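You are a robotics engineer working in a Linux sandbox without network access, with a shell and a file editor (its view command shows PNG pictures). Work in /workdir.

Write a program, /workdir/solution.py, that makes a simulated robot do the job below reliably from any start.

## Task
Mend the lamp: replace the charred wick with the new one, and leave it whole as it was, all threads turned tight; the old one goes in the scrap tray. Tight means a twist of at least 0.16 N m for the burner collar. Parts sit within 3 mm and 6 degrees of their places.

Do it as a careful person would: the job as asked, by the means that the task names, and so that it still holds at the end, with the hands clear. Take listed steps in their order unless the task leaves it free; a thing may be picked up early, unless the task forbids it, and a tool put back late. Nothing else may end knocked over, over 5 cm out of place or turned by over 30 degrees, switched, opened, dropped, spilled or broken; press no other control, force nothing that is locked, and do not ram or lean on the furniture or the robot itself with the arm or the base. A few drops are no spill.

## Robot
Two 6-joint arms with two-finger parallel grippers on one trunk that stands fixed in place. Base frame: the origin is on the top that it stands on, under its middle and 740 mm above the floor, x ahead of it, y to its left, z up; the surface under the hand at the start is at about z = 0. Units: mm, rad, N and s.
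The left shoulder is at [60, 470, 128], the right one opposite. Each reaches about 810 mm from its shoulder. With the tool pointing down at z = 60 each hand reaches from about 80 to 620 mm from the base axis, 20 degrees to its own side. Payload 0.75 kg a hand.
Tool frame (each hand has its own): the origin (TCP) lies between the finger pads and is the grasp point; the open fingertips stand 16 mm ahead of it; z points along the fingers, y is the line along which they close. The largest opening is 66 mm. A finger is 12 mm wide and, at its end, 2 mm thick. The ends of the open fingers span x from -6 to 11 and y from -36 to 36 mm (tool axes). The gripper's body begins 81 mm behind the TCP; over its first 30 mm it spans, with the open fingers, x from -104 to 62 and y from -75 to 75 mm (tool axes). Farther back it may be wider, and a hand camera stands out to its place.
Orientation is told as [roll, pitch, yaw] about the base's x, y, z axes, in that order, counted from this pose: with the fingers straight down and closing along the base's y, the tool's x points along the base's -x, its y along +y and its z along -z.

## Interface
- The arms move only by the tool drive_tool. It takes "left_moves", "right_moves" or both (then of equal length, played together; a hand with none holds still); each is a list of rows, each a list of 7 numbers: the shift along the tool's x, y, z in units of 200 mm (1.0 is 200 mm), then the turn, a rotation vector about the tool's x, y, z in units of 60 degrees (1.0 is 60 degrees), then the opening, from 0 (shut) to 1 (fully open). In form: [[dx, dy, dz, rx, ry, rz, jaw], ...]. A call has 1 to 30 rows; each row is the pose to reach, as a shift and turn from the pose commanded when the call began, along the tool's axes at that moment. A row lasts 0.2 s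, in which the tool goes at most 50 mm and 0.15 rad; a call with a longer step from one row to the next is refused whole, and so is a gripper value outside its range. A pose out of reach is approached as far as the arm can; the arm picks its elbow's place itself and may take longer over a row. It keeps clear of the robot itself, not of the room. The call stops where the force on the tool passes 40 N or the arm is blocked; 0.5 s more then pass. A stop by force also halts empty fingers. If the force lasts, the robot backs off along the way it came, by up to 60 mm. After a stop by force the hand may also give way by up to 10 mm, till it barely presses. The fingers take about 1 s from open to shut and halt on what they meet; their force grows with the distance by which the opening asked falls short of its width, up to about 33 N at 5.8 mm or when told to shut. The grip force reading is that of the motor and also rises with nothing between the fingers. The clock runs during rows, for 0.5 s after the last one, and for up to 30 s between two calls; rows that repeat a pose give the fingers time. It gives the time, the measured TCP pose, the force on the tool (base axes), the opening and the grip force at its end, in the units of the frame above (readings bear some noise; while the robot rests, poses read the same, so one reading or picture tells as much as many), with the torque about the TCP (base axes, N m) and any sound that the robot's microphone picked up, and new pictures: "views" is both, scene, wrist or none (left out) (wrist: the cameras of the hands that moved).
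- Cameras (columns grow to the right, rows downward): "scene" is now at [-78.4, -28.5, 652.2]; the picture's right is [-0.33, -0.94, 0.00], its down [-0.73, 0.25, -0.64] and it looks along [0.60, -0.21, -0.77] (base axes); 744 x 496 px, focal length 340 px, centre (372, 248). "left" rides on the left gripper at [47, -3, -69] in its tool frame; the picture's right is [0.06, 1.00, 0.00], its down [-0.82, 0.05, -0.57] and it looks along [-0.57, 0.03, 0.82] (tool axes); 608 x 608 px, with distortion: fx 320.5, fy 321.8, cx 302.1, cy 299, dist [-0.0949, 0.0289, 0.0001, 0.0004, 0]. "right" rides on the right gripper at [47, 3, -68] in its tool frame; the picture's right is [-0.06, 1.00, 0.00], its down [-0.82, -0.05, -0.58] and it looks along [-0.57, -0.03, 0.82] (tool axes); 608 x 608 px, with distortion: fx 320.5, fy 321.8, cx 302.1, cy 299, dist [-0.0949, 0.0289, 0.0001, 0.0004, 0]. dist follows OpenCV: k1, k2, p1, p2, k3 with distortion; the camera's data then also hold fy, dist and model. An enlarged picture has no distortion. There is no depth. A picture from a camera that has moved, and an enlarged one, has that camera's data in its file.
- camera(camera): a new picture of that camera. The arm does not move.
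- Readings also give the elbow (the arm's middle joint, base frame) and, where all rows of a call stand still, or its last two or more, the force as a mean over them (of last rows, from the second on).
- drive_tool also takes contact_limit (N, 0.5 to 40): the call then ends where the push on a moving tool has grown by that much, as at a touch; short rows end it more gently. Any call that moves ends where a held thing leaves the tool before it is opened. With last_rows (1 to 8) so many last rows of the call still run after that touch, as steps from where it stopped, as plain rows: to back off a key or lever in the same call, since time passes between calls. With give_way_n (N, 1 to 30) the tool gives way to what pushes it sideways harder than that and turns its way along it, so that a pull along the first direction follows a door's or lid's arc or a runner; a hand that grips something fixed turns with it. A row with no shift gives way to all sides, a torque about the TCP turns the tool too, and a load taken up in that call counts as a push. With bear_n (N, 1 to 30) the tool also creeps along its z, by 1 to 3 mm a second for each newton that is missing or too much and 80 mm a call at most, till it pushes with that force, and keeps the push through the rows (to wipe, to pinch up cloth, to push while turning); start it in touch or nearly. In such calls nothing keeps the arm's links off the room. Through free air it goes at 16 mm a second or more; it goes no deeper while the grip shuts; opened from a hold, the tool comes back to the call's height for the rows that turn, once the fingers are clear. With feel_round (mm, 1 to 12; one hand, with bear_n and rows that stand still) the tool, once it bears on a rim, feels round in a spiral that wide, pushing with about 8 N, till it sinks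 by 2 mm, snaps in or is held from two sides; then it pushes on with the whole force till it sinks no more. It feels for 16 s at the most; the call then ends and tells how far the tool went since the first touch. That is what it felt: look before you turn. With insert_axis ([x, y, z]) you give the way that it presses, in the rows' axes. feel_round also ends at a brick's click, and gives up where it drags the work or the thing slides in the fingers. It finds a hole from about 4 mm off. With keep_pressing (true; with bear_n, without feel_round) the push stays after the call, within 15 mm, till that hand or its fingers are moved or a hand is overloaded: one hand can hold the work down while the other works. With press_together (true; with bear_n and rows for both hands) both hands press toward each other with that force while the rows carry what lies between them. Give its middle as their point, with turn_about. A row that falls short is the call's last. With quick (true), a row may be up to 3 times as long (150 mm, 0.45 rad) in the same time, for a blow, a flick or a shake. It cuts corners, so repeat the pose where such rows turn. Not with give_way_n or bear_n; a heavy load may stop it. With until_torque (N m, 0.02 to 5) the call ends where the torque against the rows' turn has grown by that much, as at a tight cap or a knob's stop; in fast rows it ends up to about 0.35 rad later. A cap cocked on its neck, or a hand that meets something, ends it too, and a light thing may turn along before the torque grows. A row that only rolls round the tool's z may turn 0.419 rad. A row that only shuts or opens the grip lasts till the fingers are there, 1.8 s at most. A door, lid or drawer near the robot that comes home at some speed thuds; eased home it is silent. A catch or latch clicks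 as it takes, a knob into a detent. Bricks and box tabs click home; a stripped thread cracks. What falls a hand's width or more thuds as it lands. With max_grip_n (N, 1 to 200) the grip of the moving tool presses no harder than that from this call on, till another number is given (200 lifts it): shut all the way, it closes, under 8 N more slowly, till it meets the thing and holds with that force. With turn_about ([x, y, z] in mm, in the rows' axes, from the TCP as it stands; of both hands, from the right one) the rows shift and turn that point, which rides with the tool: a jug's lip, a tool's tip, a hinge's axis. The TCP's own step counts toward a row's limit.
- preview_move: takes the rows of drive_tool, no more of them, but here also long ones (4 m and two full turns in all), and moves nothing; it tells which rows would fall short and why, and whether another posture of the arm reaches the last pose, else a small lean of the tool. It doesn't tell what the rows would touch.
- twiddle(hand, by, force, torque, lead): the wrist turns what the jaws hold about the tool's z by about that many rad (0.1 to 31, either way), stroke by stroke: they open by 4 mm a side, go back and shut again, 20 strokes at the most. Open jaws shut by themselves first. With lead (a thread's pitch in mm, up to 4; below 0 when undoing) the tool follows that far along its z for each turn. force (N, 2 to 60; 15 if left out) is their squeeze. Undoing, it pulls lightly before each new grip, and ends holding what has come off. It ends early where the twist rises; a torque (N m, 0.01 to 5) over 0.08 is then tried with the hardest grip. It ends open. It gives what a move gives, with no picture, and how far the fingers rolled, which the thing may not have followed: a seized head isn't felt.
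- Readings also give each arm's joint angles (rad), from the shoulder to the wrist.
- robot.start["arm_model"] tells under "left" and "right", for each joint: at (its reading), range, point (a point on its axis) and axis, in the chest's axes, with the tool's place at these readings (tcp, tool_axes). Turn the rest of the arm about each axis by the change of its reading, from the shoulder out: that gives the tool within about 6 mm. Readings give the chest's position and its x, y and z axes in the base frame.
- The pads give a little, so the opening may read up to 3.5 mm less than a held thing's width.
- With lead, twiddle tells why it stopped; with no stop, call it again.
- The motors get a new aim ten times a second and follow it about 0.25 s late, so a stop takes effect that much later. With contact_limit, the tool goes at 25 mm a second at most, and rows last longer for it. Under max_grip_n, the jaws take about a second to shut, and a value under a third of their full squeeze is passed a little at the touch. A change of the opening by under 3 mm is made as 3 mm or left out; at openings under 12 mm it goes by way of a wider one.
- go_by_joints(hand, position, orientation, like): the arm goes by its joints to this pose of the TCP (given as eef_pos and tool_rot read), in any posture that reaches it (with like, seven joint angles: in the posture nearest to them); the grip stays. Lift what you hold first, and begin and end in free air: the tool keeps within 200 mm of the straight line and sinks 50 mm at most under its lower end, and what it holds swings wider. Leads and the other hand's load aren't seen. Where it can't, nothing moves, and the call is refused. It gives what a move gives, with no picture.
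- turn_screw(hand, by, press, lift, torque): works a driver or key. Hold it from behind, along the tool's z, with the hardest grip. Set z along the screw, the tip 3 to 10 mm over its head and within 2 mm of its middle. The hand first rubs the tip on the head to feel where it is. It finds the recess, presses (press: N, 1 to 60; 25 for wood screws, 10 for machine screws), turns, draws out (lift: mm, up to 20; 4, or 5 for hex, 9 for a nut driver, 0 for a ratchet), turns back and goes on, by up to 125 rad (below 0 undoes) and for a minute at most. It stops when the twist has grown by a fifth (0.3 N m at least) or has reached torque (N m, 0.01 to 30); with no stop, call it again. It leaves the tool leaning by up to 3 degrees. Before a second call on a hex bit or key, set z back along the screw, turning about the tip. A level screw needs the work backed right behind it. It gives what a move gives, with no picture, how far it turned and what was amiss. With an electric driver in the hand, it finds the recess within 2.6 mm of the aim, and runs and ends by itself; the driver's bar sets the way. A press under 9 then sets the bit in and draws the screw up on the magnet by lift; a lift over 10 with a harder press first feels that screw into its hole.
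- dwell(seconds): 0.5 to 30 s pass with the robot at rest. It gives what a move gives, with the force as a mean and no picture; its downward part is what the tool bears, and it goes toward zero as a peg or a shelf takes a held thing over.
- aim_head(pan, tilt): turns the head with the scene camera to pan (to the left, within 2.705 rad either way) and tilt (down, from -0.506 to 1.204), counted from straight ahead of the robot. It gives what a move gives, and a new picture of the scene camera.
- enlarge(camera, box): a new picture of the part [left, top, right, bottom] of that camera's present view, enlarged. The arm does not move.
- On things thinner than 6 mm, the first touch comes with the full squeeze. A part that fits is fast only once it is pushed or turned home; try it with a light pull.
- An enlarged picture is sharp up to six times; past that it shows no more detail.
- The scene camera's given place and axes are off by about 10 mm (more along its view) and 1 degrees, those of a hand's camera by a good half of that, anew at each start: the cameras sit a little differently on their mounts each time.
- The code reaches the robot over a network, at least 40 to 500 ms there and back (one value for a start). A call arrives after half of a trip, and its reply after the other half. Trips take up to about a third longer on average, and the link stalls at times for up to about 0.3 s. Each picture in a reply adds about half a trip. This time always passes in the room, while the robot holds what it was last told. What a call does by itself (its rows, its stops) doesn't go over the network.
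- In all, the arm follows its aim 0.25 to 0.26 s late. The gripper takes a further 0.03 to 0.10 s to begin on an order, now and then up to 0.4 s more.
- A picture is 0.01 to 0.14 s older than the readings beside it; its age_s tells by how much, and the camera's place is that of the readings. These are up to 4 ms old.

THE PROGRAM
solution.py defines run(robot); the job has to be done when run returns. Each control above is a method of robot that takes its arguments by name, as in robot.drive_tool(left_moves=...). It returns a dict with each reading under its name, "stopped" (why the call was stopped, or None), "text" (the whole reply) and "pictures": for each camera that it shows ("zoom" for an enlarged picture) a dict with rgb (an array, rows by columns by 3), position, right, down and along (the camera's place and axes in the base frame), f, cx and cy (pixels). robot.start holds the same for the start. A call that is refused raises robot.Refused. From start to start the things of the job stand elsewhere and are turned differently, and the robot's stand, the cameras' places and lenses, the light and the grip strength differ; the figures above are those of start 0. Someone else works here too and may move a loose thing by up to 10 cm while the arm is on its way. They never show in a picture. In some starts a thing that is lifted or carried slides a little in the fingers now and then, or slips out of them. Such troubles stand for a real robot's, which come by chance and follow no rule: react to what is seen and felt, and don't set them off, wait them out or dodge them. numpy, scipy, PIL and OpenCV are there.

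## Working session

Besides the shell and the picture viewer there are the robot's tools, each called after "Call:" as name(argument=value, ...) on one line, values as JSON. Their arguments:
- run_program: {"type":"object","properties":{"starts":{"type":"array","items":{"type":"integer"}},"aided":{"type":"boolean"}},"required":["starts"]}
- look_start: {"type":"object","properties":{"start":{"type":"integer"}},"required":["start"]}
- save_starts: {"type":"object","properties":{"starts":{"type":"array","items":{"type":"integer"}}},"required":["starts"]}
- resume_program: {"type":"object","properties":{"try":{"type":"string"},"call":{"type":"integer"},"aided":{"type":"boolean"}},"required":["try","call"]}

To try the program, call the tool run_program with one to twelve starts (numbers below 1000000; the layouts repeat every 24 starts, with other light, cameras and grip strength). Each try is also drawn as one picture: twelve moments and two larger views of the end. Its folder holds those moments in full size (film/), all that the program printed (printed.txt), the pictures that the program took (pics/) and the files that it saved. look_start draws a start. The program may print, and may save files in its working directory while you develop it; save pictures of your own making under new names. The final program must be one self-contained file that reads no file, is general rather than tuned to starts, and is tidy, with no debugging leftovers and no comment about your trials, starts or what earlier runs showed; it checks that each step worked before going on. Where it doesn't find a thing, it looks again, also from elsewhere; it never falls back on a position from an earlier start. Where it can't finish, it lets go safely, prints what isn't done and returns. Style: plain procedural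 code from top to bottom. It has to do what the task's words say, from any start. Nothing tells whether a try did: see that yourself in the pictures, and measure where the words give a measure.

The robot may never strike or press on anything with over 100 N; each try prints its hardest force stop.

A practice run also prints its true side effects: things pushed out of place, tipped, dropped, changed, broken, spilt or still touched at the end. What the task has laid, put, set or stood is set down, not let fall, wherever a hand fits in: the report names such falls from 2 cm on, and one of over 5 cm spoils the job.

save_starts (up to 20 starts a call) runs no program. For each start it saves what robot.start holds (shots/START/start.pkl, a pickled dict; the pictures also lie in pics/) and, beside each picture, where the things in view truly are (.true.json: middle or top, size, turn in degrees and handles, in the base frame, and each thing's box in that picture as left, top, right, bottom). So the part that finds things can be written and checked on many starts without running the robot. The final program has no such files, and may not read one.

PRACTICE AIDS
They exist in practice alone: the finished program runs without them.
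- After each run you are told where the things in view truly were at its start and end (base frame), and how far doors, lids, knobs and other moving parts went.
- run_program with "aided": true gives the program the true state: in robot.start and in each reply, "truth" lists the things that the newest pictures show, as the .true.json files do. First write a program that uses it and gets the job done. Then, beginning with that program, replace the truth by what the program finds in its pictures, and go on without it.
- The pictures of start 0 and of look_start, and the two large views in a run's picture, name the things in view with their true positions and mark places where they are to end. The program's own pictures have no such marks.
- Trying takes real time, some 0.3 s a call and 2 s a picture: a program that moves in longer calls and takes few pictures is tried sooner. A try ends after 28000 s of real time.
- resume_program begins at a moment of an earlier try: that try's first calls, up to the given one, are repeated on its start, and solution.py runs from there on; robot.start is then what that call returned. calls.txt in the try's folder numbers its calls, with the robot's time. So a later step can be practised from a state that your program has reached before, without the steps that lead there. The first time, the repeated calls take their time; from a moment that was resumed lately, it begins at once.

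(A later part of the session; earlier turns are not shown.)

```bash
cd /workdir; ls -la . src tools runs; wc -l src/*.py
```

```text
.:
total 76
drwxr-xr-x 10 agent agent  4096 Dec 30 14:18 .
drwxr-xr-x 22 root  root   4096 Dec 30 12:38 ..
drwxr-xr-x  2 agent agent  4096 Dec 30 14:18 __pycache__
drwxr-xr-x  2 agent agent  4096 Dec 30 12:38 pics
drwxr-xr-x  9 agent agent  4096 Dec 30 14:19 runs
drwxr-xr-x 26 agent agent  4096 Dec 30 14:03 shots
-rw-r--r--  1 agent agent 30634 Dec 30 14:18 solution.py
drwxr-xr-x  2 agent agent  4096 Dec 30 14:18 src
drwxr-xr-x  3 agent agent  4096 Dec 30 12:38 start0
drwxr-xr-x  2 agent agent  4096 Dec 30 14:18 tools
drwxr-xr-x  2 agent agent  4096 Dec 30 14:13 view

runs:
total 36
drwxr-xr-x  9 agent agent 4096 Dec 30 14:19 .
drwxr-xr-x 10 agent agent 4096 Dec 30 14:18 ..
drwxr-xr-x  4 agent agent 4096 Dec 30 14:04 003_start3
drwxr-xr-x  4 agent agent 4096 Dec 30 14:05 004_start3
drwxr-xr-x  4 agent agent 4096 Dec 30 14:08 005_start0
drwxr-xr-x  4 agent agent 4096 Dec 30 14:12 006_start0
drwxr-xr-x  4 agent agent 4096 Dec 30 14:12 006_start13
drwxr-xr-x  4 agent agent 4096 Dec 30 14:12 006_start8
drwxr-xr-x  4 agent agent 4096 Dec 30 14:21 007_start1

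src:
total 76
drwxr-xr-x  2 agent agent  4096 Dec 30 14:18 .
drwxr-xr-x 10 agent agent  4096 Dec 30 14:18 ..
-rw-r--r--  1 agent agent  1242 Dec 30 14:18 a2_shapes.py
-rw-r--r--  1 agent agent  1177 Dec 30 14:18 a_const.py
-rw-r--r--  1 agent agent  4775 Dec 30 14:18 b_geom.py
-rw-r--r--  1 agent agent  3033 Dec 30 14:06 base0.py
-rw-r--r--  1 agent agent 11378 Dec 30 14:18 c_see.py
-rw-r--r--  1 agent agent  7143 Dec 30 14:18 d_arm.py
-rw-r--r--  1 agent agent  1380 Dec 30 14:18 dev.py
-rw-r--r--  1 agent agent   740 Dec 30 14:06 e1.py
-rw-r--r--  1 agent agent  1414 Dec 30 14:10 e2.py
-rw-r--r--  1 agent agent  3539 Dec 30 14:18 e3.py
-rw-r--r--  1 agent agent  7762 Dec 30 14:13 fit0.py
-rw-r--r--  1 agent agent   860 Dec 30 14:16 kin0.py

tools:
total 60
drwxr-xr-x  2 agent agent 4096 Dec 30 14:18 .
drwxr-xr-x 10 agent agent 4096 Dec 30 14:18 ..
-rw-r--r--  1 agent agent 2165 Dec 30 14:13 ba.py
-rw-r--r--  1 agent agent  809 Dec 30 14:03 lay.py
-rwxr-xr-x  1 agent agent  145 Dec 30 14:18 mk.sh
-rw-r--r--  1 agent agent  680 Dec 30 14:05 mont.py
-rw-r--r--  1 agent agent  927 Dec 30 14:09 rect.py
-rw-r--r--  1 agent agent  814 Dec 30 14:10 t1.py
-rw-r--r--  1 agent agent 1325 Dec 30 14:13 t2.py
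-rw-r--r--  1 agent agent 1185 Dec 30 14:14 t3.py
-rw-r--r--  1 agent agent 2074 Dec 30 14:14 t4.py
-rw-r--r--  1 agent agent 1888 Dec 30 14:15 t5.py
-rw-r--r--  1 agent agent 3414 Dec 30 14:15 t6.py
-rw-r--r--  1 agent agent 1005 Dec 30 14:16 t7.py
-rw-r--r--  1 agent agent 1124 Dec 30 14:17 t8.py
   15 src/a2_shapes.py
   25 src/a_const.py
  126 src/b_geom.py
   57 src/base0.py
  218 src/c_see.py
  171 src/d_arm.py
   28 src/dev.py
   18 src/e1.py
   29 src/e2.py
   49 src/e3.py
  144 src/fit0.py
   18 src/kin0.py
  898 total
```

View /workdir/view/a.png

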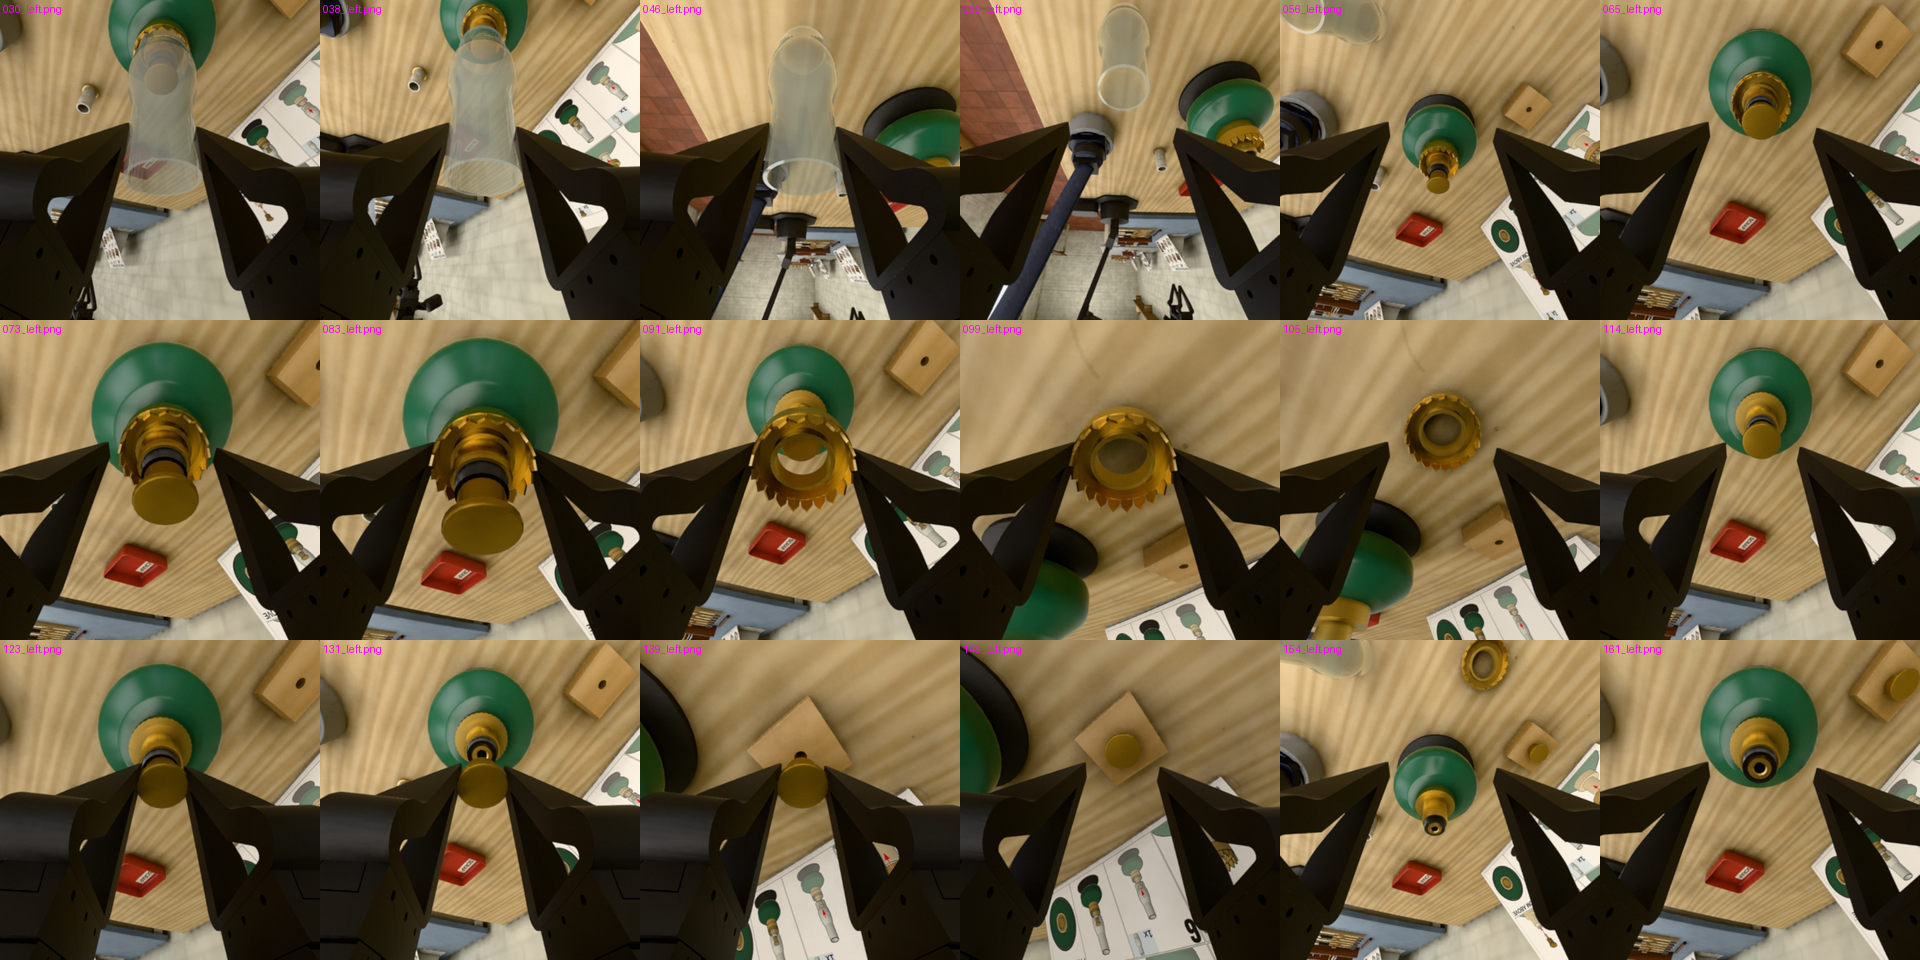

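```bash
cd /workdir; cat src/a_const.py src/a2_shapes.py src/b_geom.py src/c_see.py
```

```text
"""Mends an oil lamp: takes it apart, changes the wick and builds it up again.

All lengths are in mm. Every part is a turned shape, so it is found by fitting its known outline
to the edges in a picture. The hand cameras are calibrated on the fingers, and the arms on the lamp.
"""
from types import SimpleNamespace

import cv2
import numpy as np
from scipy.optimize import least_squares
from scipy.spatial.transform import Rotation

UP = np.array([0.0, 0.0, 1.0])
HANDS = ("left", "right")
SHOULDER = {"left": np.array([60.0, 470.0, 128.0]), "right": np.array([60.0, -470.0, 128.0])}
SIDE = {"left": -1.0, "right": 1.0}
UPPER_ARM, ELBOW_SKEW, FOREARM, HAND_LENGTH = 305.9, 0.1970, 300.0, 199.8
TOOL_DOWN = np.diag([-1.0, 1.0, -1.0])
FULL_OPEN = 66.0
FRICTION_LAG = np.array([4.0, 9.0, 10.0, 4.0, 7.0, 4.0]) / 1000

# Outline of one finger in the tool frame, y counted from its pad, and the samples on each edge.
FINGER = np.array([[16.08, 19.22, -24.11], [8.3, 2.33, 15.1], [8.37, 0.04, 15.68], [-1.56, -0.06, 15.61],
                   [-14.38, 3.49, -19.33], [-26.71, 6.91, -52.92], [-24.87, 7.57, -57.56], [-18.46, 7.96, -59.83]])
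FINGER_SAMPLES = (24, 0, 8, 20, 24, 4, 4)

# Profiles (radius, height, mark), from the foot up the outside. A mark of 1 is a corner that shows
# as a line; -1 begins a stretch that hides other things but gives no edge of its own.
PROFILES = {
    "base": [(0, 0), (70, 0), (70, 4.8), (49.5, 14), (35.9, 24, -1), (36, 24.1), (59.8, 34.3), (63.7, 39.2),
             (64.75, 59.2), (61.7, 66.1), (50, 73.9), (40.2, 80.4), (24, 85.5, -1), (0, 85)],
    "tube": [(0, 85, -1), (20, 85, 1), (20, 92, 1), (17, 92, -1), (17, 86, -1), (8.5, 86), (8.5, 141, 1), (4.5, 141, 1),
             (4.5, 120, -1), (0, 120)],
    "wick": [(10, 0, -1), (15.5, 0, 1), (15.5, 4, 1), (12.5, 4, 1), (12.5, 55, 1), (10, 55, 1), (10, 0.1)],
    "collar": [(21, 0, -1), (26.66, 0, 1), (26.66, 14, 1), (15.7, 14, 1), (15.7, 46, 1), (13.5, 46, 1), (13.5, 8, -1), (21, 8)],
    "spreader": [(0, 0), (3.5, 0, 1), (3.5, 18, -1), (10.5, 18, 1), (10.5, 33), (14.5, 35), (14.5, 37, 1), (0, 37)],
    "gallery": [(17, 0, -1), (28.94, 0, 1), (28.94, 15, -1), (26, 15, -1), (26, 4, -1), (17, 4)],
    "chimney": [(22, 0), (24, 0, 1), (24, 20), (29, 45), (28, 62), (20.5, 90), (20, 150, 1), (18, 150)],
}
SEAT = {"base": 0.0, "tube": 0.0, "wick": 85.0, "collar": 85.0, "spreader": 123.0, "gallery": 99.0, "chimney": 103.0}

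S = SimpleNamespace()


class Trouble(Exception):
    """A step that could not be done."""


# ---------------------------------------------------------------- geometry

def unit(v):
    return v / np.maximum(np.linalg.norm(v, axis=-1, keepdims=True), 1e-12)


def turn(rotvec):
    return cv2.Rodrigues(np.asarray(rotvec, float))[0]


def rotvec(matrix):
    return Rotation.from_matrix(matrix).as_rotvec()


def across(axis):
    """Two unit vectors at right angles to an axis."""
    u = unit(np.cross([0.0, 1.0, 0.0] if abs(axis[1]) < 0.9 else [1.0, 0.0, 0.0], axis))
    return u, np.cross(axis, u)


def at(xy, z):
    return np.array([xy[0], xy[1], z], float)


def gap(a, b):
    """Distance seen from above."""
    return float(np.hypot(a[0] - b[0], a[1] - b[1]))


def lean(axis, other=UP):
    """Angle between two directions in degrees."""
    return float(np.degrees(np.arccos(np.clip(axis @ other, -1, 1))))


def forward(hand, q):
    """TCP, tool axes and elbow for six joint angles."""
    side = SIDE[hand]
    out = np.array([np.cos(side * q[0]), np.sin(side * q[0]), 0.0])
    hinge = np.array([-out[1], out[0], 0.0])
    elbow = SHOULDER[hand] + UPPER_ARM * (out * np.sin(q[1] + ELBOW_SKEW) + UP * np.cos(q[1] + ELBOW_SKEW))
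    fore = out * np.sin(q[1] + q[2]) + UP * np.cos(q[1] + q[2])
    hinge = turn(fore * side * q[3]) @ hinge
    z = turn(hinge * q[4]) @ fore
    y = turn(z * side * q[5]) @ hinge
    return elbow + FOREARM * fore + HAND_LENGTH * z, np.column_stack([np.cross(y, z), y, z]), elbow


def inverse(hand, p, axes):
    """Six joint angles for a tool pose, elbow up."""
    side, z = SIDE[hand], axes[:, 2]
    wrist = p - HAND_LENGTH * z - SHOULDER[hand]
    bearing, span = np.arctan2(wrist[1], wrist[0]), np.linalg.norm(wrist)
    slope = np.arctan2(np.hypot(wrist[0], wrist[1]), wrist[2])
    upper = slope - np.arccos(min(1.0, (UPPER_ARM ** 2 + span ** 2 - FOREARM ** 2) / (2 * UPPER_ARM * span)))
    lower = slope + np.arccos(min(1.0, (FOREARM ** 2 + span ** 2 - UPPER_ARM ** 2) / (2 * FOREARM * span)))
    out = np.array([np.cos(bearing), np.sin(bearing), 0.0])
    hinge, fore = np.array([-out[1], out[0], 0.0]), out * np.sin(lower) + UP * np.cos(lower)
    bend = unit(np.cross(fore, z))
    bend = bend if bend @ hinge >= 0 else -bend
    return np.array([side * bearing, upper - ELBOW_SKEW, lower - upper + ELBOW_SKEW,
                     side * np.arctan2(np.cross(hinge, bend) @ fore, hinge @ bend),
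                     np.arctan2(np.cross(fore, z) @ bend, fore @ z),
                     side * np.arctan2(np.cross(bend, axes[:, 1]) @ z, bend @ axes[:, 1])])


def outward(hand, p):
    """Level direction from a shoulder to a place."""
    return unit(at(p, 0) - at(SHOULDER[hand], 0))


def posture(hand, p, pitch=0.0, spin=0.0):
    """Tool axes at a place: fingers down, then pitched away from the shoulder and spun (degrees)."""
    out = outward(hand, p)
    return (turn(UP * np.arctan2(out[1], out[0])) @ turn([0, -np.radians(pitch), 0]) @ TOOL_DOWN
            @ turn(UP * np.radians(spin)))


def project(pic, points):
    """Pixels of points in a picture."""
    d = np.asarray(points, float) - pic["position"]
    depth = np.maximum(d @ pic["along"], 1.0)
    x, y = d @ pic["right"] / depth, d @ pic["down"] / depth
    if pic.get("dist") is not None:
        k = pic["dist"]
        r2 = np.minimum(x * x + y * y, 2.5)
        g = 1 + k[0] * r2 + k[1] * r2 * r2
        x, y = (x * g + 2 * k[2] * x * y + k[3] * (r2 + 2 * x * x), y * g + k[2] * (r2 + 2 * y * y) + 2 * k[3] * x * y)
    return np.stack([pic["f"] * x + pic["cx"], pic.get("fy", pic["f"]) * y + pic["cy"]], -1)


def ray(pic, uv):
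    """Directions in which pixels look."""
    uv = np.asarray(uv, float)
    x = x0 = (uv[..., 0] - pic["cx"]) / pic["f"]
    y = y0 = (uv[..., 1] - pic["cy"]) / pic.get("fy", pic["f"])
    if pic.get("dist") is not None:
        k = pic["dist"]
        for _ in range(10):
            r2 = x * x + y * y
            g = 1 + k[0] * r2 + k[1] * r2 * r2
            x, y = ((x0 - 2 * k[2] * x * y - k[3] * (r2 + 2 * x * x)) / g,
                    (y0 - k[2] * (r2 + 2 * y * y) - 2 * k[3] * x * y) / g)
    return unit(x[..., None] * pic["right"] + y[..., None] * pic["down"] + pic["along"])


def on_level(pic, uv, z):
    """Where pixels meet the level plane at a height."""
    d = ray(pic, uv)
    return pic["position"] + d * ((z - pic["position"][2]) / np.minimum(d[..., 2:], -1e-3))


def placed(pic, position, axes):
    """The same picture with its camera at another pose."""
    return dict(pic, position=position, right=axes[:, 0], down=axes[:, 1], along=axes[:, 2])


def camera_axes(pic):
    return Rotation.from_matrix(np.column_stack([pic["right"], pic["down"], pic["along"]])).as_matrix()


# ---------------------------------------------------------------- fitting outlines to pictures

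def make_shape(profile, clear=False):
    p = np.array([q[:2] for q in profile], float)
    low = p[:, 1].min() - 1
    solid = np.zeros((int((p[:, 1].max() - low + 1) * 4) + 1, int(p[:, 0].max() * 4) + 6), np.uint8)
    cv2.fillPoly(solid, [np.round((p - [0, low]) * 64).astype(np.int32)], 1, shift=4)
    solid = cv2.erode(solid, np.ones((3, 3), np.uint8), borderType=cv2.BORDER_REPLICATE)
    return SimpleNamespace(p=p, mark=[q[2] if len(q) > 2 else 0 for q in profile], solid=solid, low=low, clear=clear,
                           radius=p[:, 0].max(), bottom=p[:, 1].min(), top=p[:, 1].max())


SHAPES = {name: make_shape(profile, name == "chimney") for name, profile in PROFILES.items()}


def outline(shape, o, a, eye, step):
    """Points on the silhouette and the corners of a shape at o with axis a, as seen from eye."""
    p, height = shape.p, (eye - o) @ a
    u = eye - o - height * a
    away = max(np.linalg.norm(u), 1e-6)
    u = u / away
    d = np.diff(p, axis=0)
    length = np.linalg.norm(d, axis=1)
    n = np.column_stack([d[:, 1], -d[:, 0]]) / length[:, None]
    rows = []
    for i in range(len(d)):
        if shape.mark[i] < 0:
            continue
        if n[i, 0] > 1e-6:
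            cos = (n[i, 0] * p[i, 0] + n[i, 1] * (p[i, 1] - height)) / (n[i, 0] * away)
            count = max(1, int(length[i] / step))
            for sign in (1, -1) if abs(cos) < 1 else ():
                rows += [(i, (k + 0.5) / count, sign * np.arccos(cos), *n[i], 0) for k in range(count)]
        if i > 0 and p[i, 0] > 0:
            count = max(24, int(2 * np.pi * p[i, 0] / step))
            angle = (np.arange(count) + 0.5) / count * 2 * np.pi
            before, after = (n[j, 0] * (away * np.cos(angle) - p[i, 0]) + n[j, 1] * (height - p[i, 1]) > 0
                             for j in (i - 1, i))
            convex = d[i - 1, 0] * d[i, 1] - d[i - 1, 1] * d[i, 0] > 0
            keep = ((before != after) & convex) | (before & after & (shape.mark[i] == 1))
            middle = unit(n[i - 1] + n[i])
            rows += [(i, 0, t, *middle, 1) for t in angle[keep]]
    q = np.array(rows, float).reshape(-1, 6)
    i = q[:, 0].astype(int)
    rz = p[i] + q[:, 1:2] * d[i]
    radial = np.cos(q[:, 2:3]) * u + np.sin(q[:, 2:3]) * np.cross(a, u)
    normal, round_ = q[:, 3:4] * radial + q[:, 4:5] * a, np.cross(a, radial)
    return {"P": o + rz[:, :1] * radial + rz[:, 1:] * a, "N": normal, "radial": radial, "i": i, "t": q[:, 1],
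            "T": np.where(q[:, 5:6] > 0, round_, np.cross(normal, round_))}


def hidden(points, eye, shape, o, a):
    """Which points a shape hides from eye."""
    d = unit(eye - points)
    middle = o + a * (shape.bottom + shape.top) / 2
    ball = np.hypot(shape.radius, (shape.top - shape.bottom) / 2)
    nearest = ((middle - points) * d).sum(1)
    half = np.sqrt(np.maximum(ball ** 2 - ((middle - points) ** 2).sum(1) + nearest ** 2, 0))
    first, last = np.maximum(nearest - half, 0.3), np.minimum(nearest + half, np.linalg.norm(eye - points, axis=1))
    meets = last > first
    t = first[meets, None] + (last - first)[meets, None] * np.linspace(0, 1, int(ball * 2) + 2)
    q, d = points[meets] - o, d[meets]
    z = (q @ a)[:, None] + t * (d @ a)[:, None]
    r = np.sqrt(np.maximum((q * q).sum(1)[:, None] + 2 * t * (q * d).sum(1)[:, None] + t * t - z * z, 0))
    rows, columns = shape.solid.shape
    meets[meets] = shape.solid[np.clip(((z - shape.low) * 4 + 0.5).astype(int), 0, rows - 1),
                               np.minimum((r * 4 + 0.5).astype(int), columns - 1)].any(1)
    return meets


def edge_points(pic, bodies, others=(), step=1.5):
    """The edges of bodies (name, origin, axis) that show in a picture; others and the fingers only hide."""
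    eye = pic["position"]
    parts = [outline(SHAPES[name], o, a, eye, step) for name, o, a in bodies]
    for k, part in enumerate(parts):
        part["body"] = np.full(len(part["P"]), k)
    e = {key: np.concatenate([part[key] for part in parts]) for key in parts[0]}
    uv = project(pic, e["P"])
    rows, columns = pic["rgb"].shape[:2]
    ok = (uv > 3).all(1) & (uv < [columns - 4, rows - 4]).all(1) & ((e["P"] - eye) @ pic["along"] > 15)
    if pic.get("fingers") is not None:
        ok[ok] = pic["fingers"][uv[ok, 1].astype(int), uv[ok, 0].astype(int)] == 0
    for name, o, a in [*bodies, *others]:
        if not SHAPES[name].clear:
            ok[ok] = ~hidden((e["P"] + 0.25 * e["N"])[ok], eye, SHAPES[name], o, a)
    e = {key: value[ok] for key, value in e.items()}
    e["uv"] = uv[ok]
    n = unit(project(pic, e["P"] + 0.05 * e["T"]) - e["uv"])[:, ::-1] * [1, -1]
    e["n"] = n * np.where(((project(pic, e["P"] + 0.05 * e["N"]) - e["uv"]) * n).sum(1) < 0, -1, 1)[:, None]
    return e


def strips(pic, e, reach):
    """The colours along each edge point's normal, every half pixel."""
    s = np.arange(-reach, reach + 0.25, 0.5)
    total = 0
    for k in (-1.2, 0, 1.2):
        q = (e["uv"][:, None] + k * e["n"][:, None, ::-1] * [1, -1] + s[None, :, None] * e["n"][:, None])
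        q = q.astype(np.float32)
        total = total + cv2.remap(pic["smooth"], q[..., 0], q[..., 1], cv2.INTER_LINEAR, borderMode=cv2.BORDER_REPLICATE)
    return s, total / 3


def best_steps(s, rise, spread, trust=1.0, faint=15.0):
    """For each strip, the offset of its likeliest step and a weight from 0 to 1."""
    g0, g1, g2 = rise[:, :-2], rise[:, 1:-1], rise[:, 2:]
    place = s[2:-2] + 0.25 * np.clip((g0 - g2) / np.minimum(g0 - 2 * g1 + g2, -1e-6), -2, 2)
    like = ((g1 >= g0) & (g1 > g2) & (g1 > 0)) * g1 ** 2 / (g1 ** 2 + faint ** 2)
    like = like * np.exp(-0.5 * (place / spread) ** 2) * trust
    best = np.arange(len(like)), like.argmax(1)
    return place[best], like[best] ** 2 / (like.sum(1) + 0.1)


def match(pic, e, spread, faint=15.0):
    if not len(e["uv"]):
        return np.zeros(0), np.zeros(0)
    s, c = strips(pic, e, 3 * spread + 2)
    return best_steps(s, np.linalg.norm(c[:, 2:] - c[:, :-2], axis=2), spread, faint=faint)


def gradients(pic, e):
    """Pixels that each edge point moves along its normal for a mm in x, y and z."""
    return np.stack([((project(pic, e["P"] + 0.05 * x) - e["uv"]) * e["n"]).sum(1) / 0.05 for x in np.eye(3)], 1)


def stack(names, o, a):
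    """Bodies for parts that sit on one another as they do on the lamp; o is the first one's origin."""
    return [(name, o + a * (SEAT[name] - SEAT[names[0]]), a) for name in names]


def refine(pic, names, o, a, spreads=(4, 3, 2, 1.2), others=(), slack=(30, 30, 30), tilt=6.0, faint=15.0):
    """Fits the pose of a stack of parts. slack (mm) and tilt (degrees) say how far the first guess may be off."""
    o0, a0 = o, a
    prior = np.diag(1 / np.square([*slack, np.radians(tilt), np.radians(tilt)]))
    for spread in np.repeat(spreads, 2) * max(1.0, pic["f"] / 500):
        e = edge_points(pic, stack(names, o, a), others)
        off, w = match(pic, e, spread, faint)
        g, (u, v) = gradients(pic, e), across(a)
        moment = np.cross(e["P"] - o, g)
        jac = np.column_stack([g, moment @ u, moment @ v])
        info = (jac.T * w) @ jac / spread ** 2
        back = np.cross(a, a0)
        x = np.linalg.solve(info + prior, (jac.T * w) @ off / spread ** 2 + prior @ [*(o0 - o), back @ u, back @ v])
        o, a = o + x[:3], turn(x[3] * u + x[4] * v) @ a
    return SimpleNamespace(o=o, a=a, quality=float(w.sum() / max(len(w), 20)), info=info, edges=e, weights=w)


def sweep(pic, names, o, a, reach, others=()):
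    """The pose, swung about the camera by up to reach (rad), at which a stack's outline meets most edges."""
    e = edge_points(pic, stack(names, o, a), others, 2.5)
    if len(e["uv"]) < 10:
        return o, a
    step = max(2, int(pic["f"] / 200))
    soft = cv2.GaussianBlur(pic["smooth"], (0, 0), step * 0.7)
    gx, gy = (cv2.Sobel(soft, cv2.CV_32F, *order) * step / 8 for order in ((1, 0), (0, 1)))
    xx, xy, yy = (gx * gx).sum(2), (gx * gy).sum(2), (gy * gy).sum(2)
    field = np.dstack([xx - yy, 2 * xy, xx + yy]) / (xx + yy + 100)[..., None]
    count = int(reach * pic["f"] / step) + 1
    shifts = np.arange(-count, count + 1) * step
    score = 0
    for (x, y), n in zip(np.round(e["uv"]).astype(int), e["n"]):
        near = field[np.clip(y + shifts, 0, len(xx) - 1)[:, None], np.clip(x + shifts, 0, len(xx[0]) - 1)]
        score = score + np.maximum(near @ [n[0] ** 2 - n[1] ** 2, 2 * n[0] * n[1], -0.5], 0)
    row, column = np.unravel_index(score.argmax(), score.shape)
    middle = e["uv"].mean(0)
    swing = turn(np.cross(ray(pic, middle), ray(pic, middle + [shifts[column], shifts[row]])))
    return pic["position"] + swing @ (o - pic["position"]), swing @ a


def nominal_mount(hand):
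    """The hand camera's place and axes in the tool frame, as the pictures give them."""
    swing = turn(UP * 0.06 * SIDE[hand])
    return swing @ [47.15, 0, -68.3], swing @ np.array([[0, -0.81915, -0.57358], [1, 0, 0], [0, -0.57358, 0.81915]])


def fit_mount(hand, pic, width, guess):
    """Fits the camera's true pose in the tool frame to the edges of the fingers."""
    points, along, sides = [], [], []
    for side in (1, -1):
        corners = (FINGER + [0, width / 2, 0]) * [1, side, 1]
        for i, count in enumerate(FINGER_SAMPLES):
            for k in range(count):
                points.append(corners[i] + (k + 1) / (count + 1) * (corners[i + 1] - corners[i]))
                along.append(unit(corners[i + 1] - corners[i]))
                sides.append([-side, side])
    points, (position, axes) = np.array(points), nominal_mount(hand)
    x, prior = np.array([0, 0, 0, *guess], float), np.diag(1 / np.square([0.009] * 3 + [6.0] * 3))
    for spread in (16, 12, 9, 7, 5, 4, 3, 2, 2, 1.5, 1.2, 1, 1):
        view = placed(pic, position + x[3:], turn(x[:3]) @ axes)
        uv = project(view, points)
        n = unit(project(view, points + 0.05 * np.array(along)) - uv)[:, ::-1] * sides
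        ok = (uv > 4).all(1) & (uv < len(pic["rgb"]) - 5).all(1)
        e = {"P": points[ok], "uv": uv[ok], "n": n[ok]}
        s, c = strips(view, e, 3 * spread + 4)
        c = c.max(2)
        inside = np.column_stack([c[:, :1], c[:, :1], c[:, :-6]])
        off, w = best_steps(s, c[:, 2:] - c[:, :-2], spread, 1 / (1 + (inside / 90) ** 6))
        g = gradients(view, e)
        jac = -np.column_stack([np.cross(e["P"] - view["position"], g), g])
        x = x + np.linalg.solve((jac.T * w) @ jac / spread ** 2 + prior, (jac.T * w) @ off / spread ** 2 - prior @ x)
    return float(w.mean()), position + x[3:], turn(x[:3]) @ axes


def finger_mask(pic, p, axes, width):
    """The pixels of a hand camera's picture that its own fingers cover."""
    mask = np.zeros(pic["rgb"].shape[:2], np.uint8)
    ring = np.vstack([[[20, 45, -30], [19, 28, -26]], FINGER, [[-5, 12, -62], [-5, 45, -55]]])
    ring = np.vstack([np.linspace(a, b, 8, endpoint=False) for a, b in zip(ring, np.roll(ring, -1, 0))])
    for side in (1, -1):
        uv = project(pic, p + ((ring + [0, width / 2, 0]) * [1, side, 1]) @ axes.T)
        cv2.fillPoly(mask, [np.round(np.clip(uv, -2e4, 2e4)).astype(np.int32)], 1)
    return cv2.dilate(mask, np.ones((7, 7), np.uint8))


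def prepared(pic):
    return dict(pic, smooth=cv2.GaussianBlur(pic["rgb"].astype(np.float32), (0, 0), 0.7))
```

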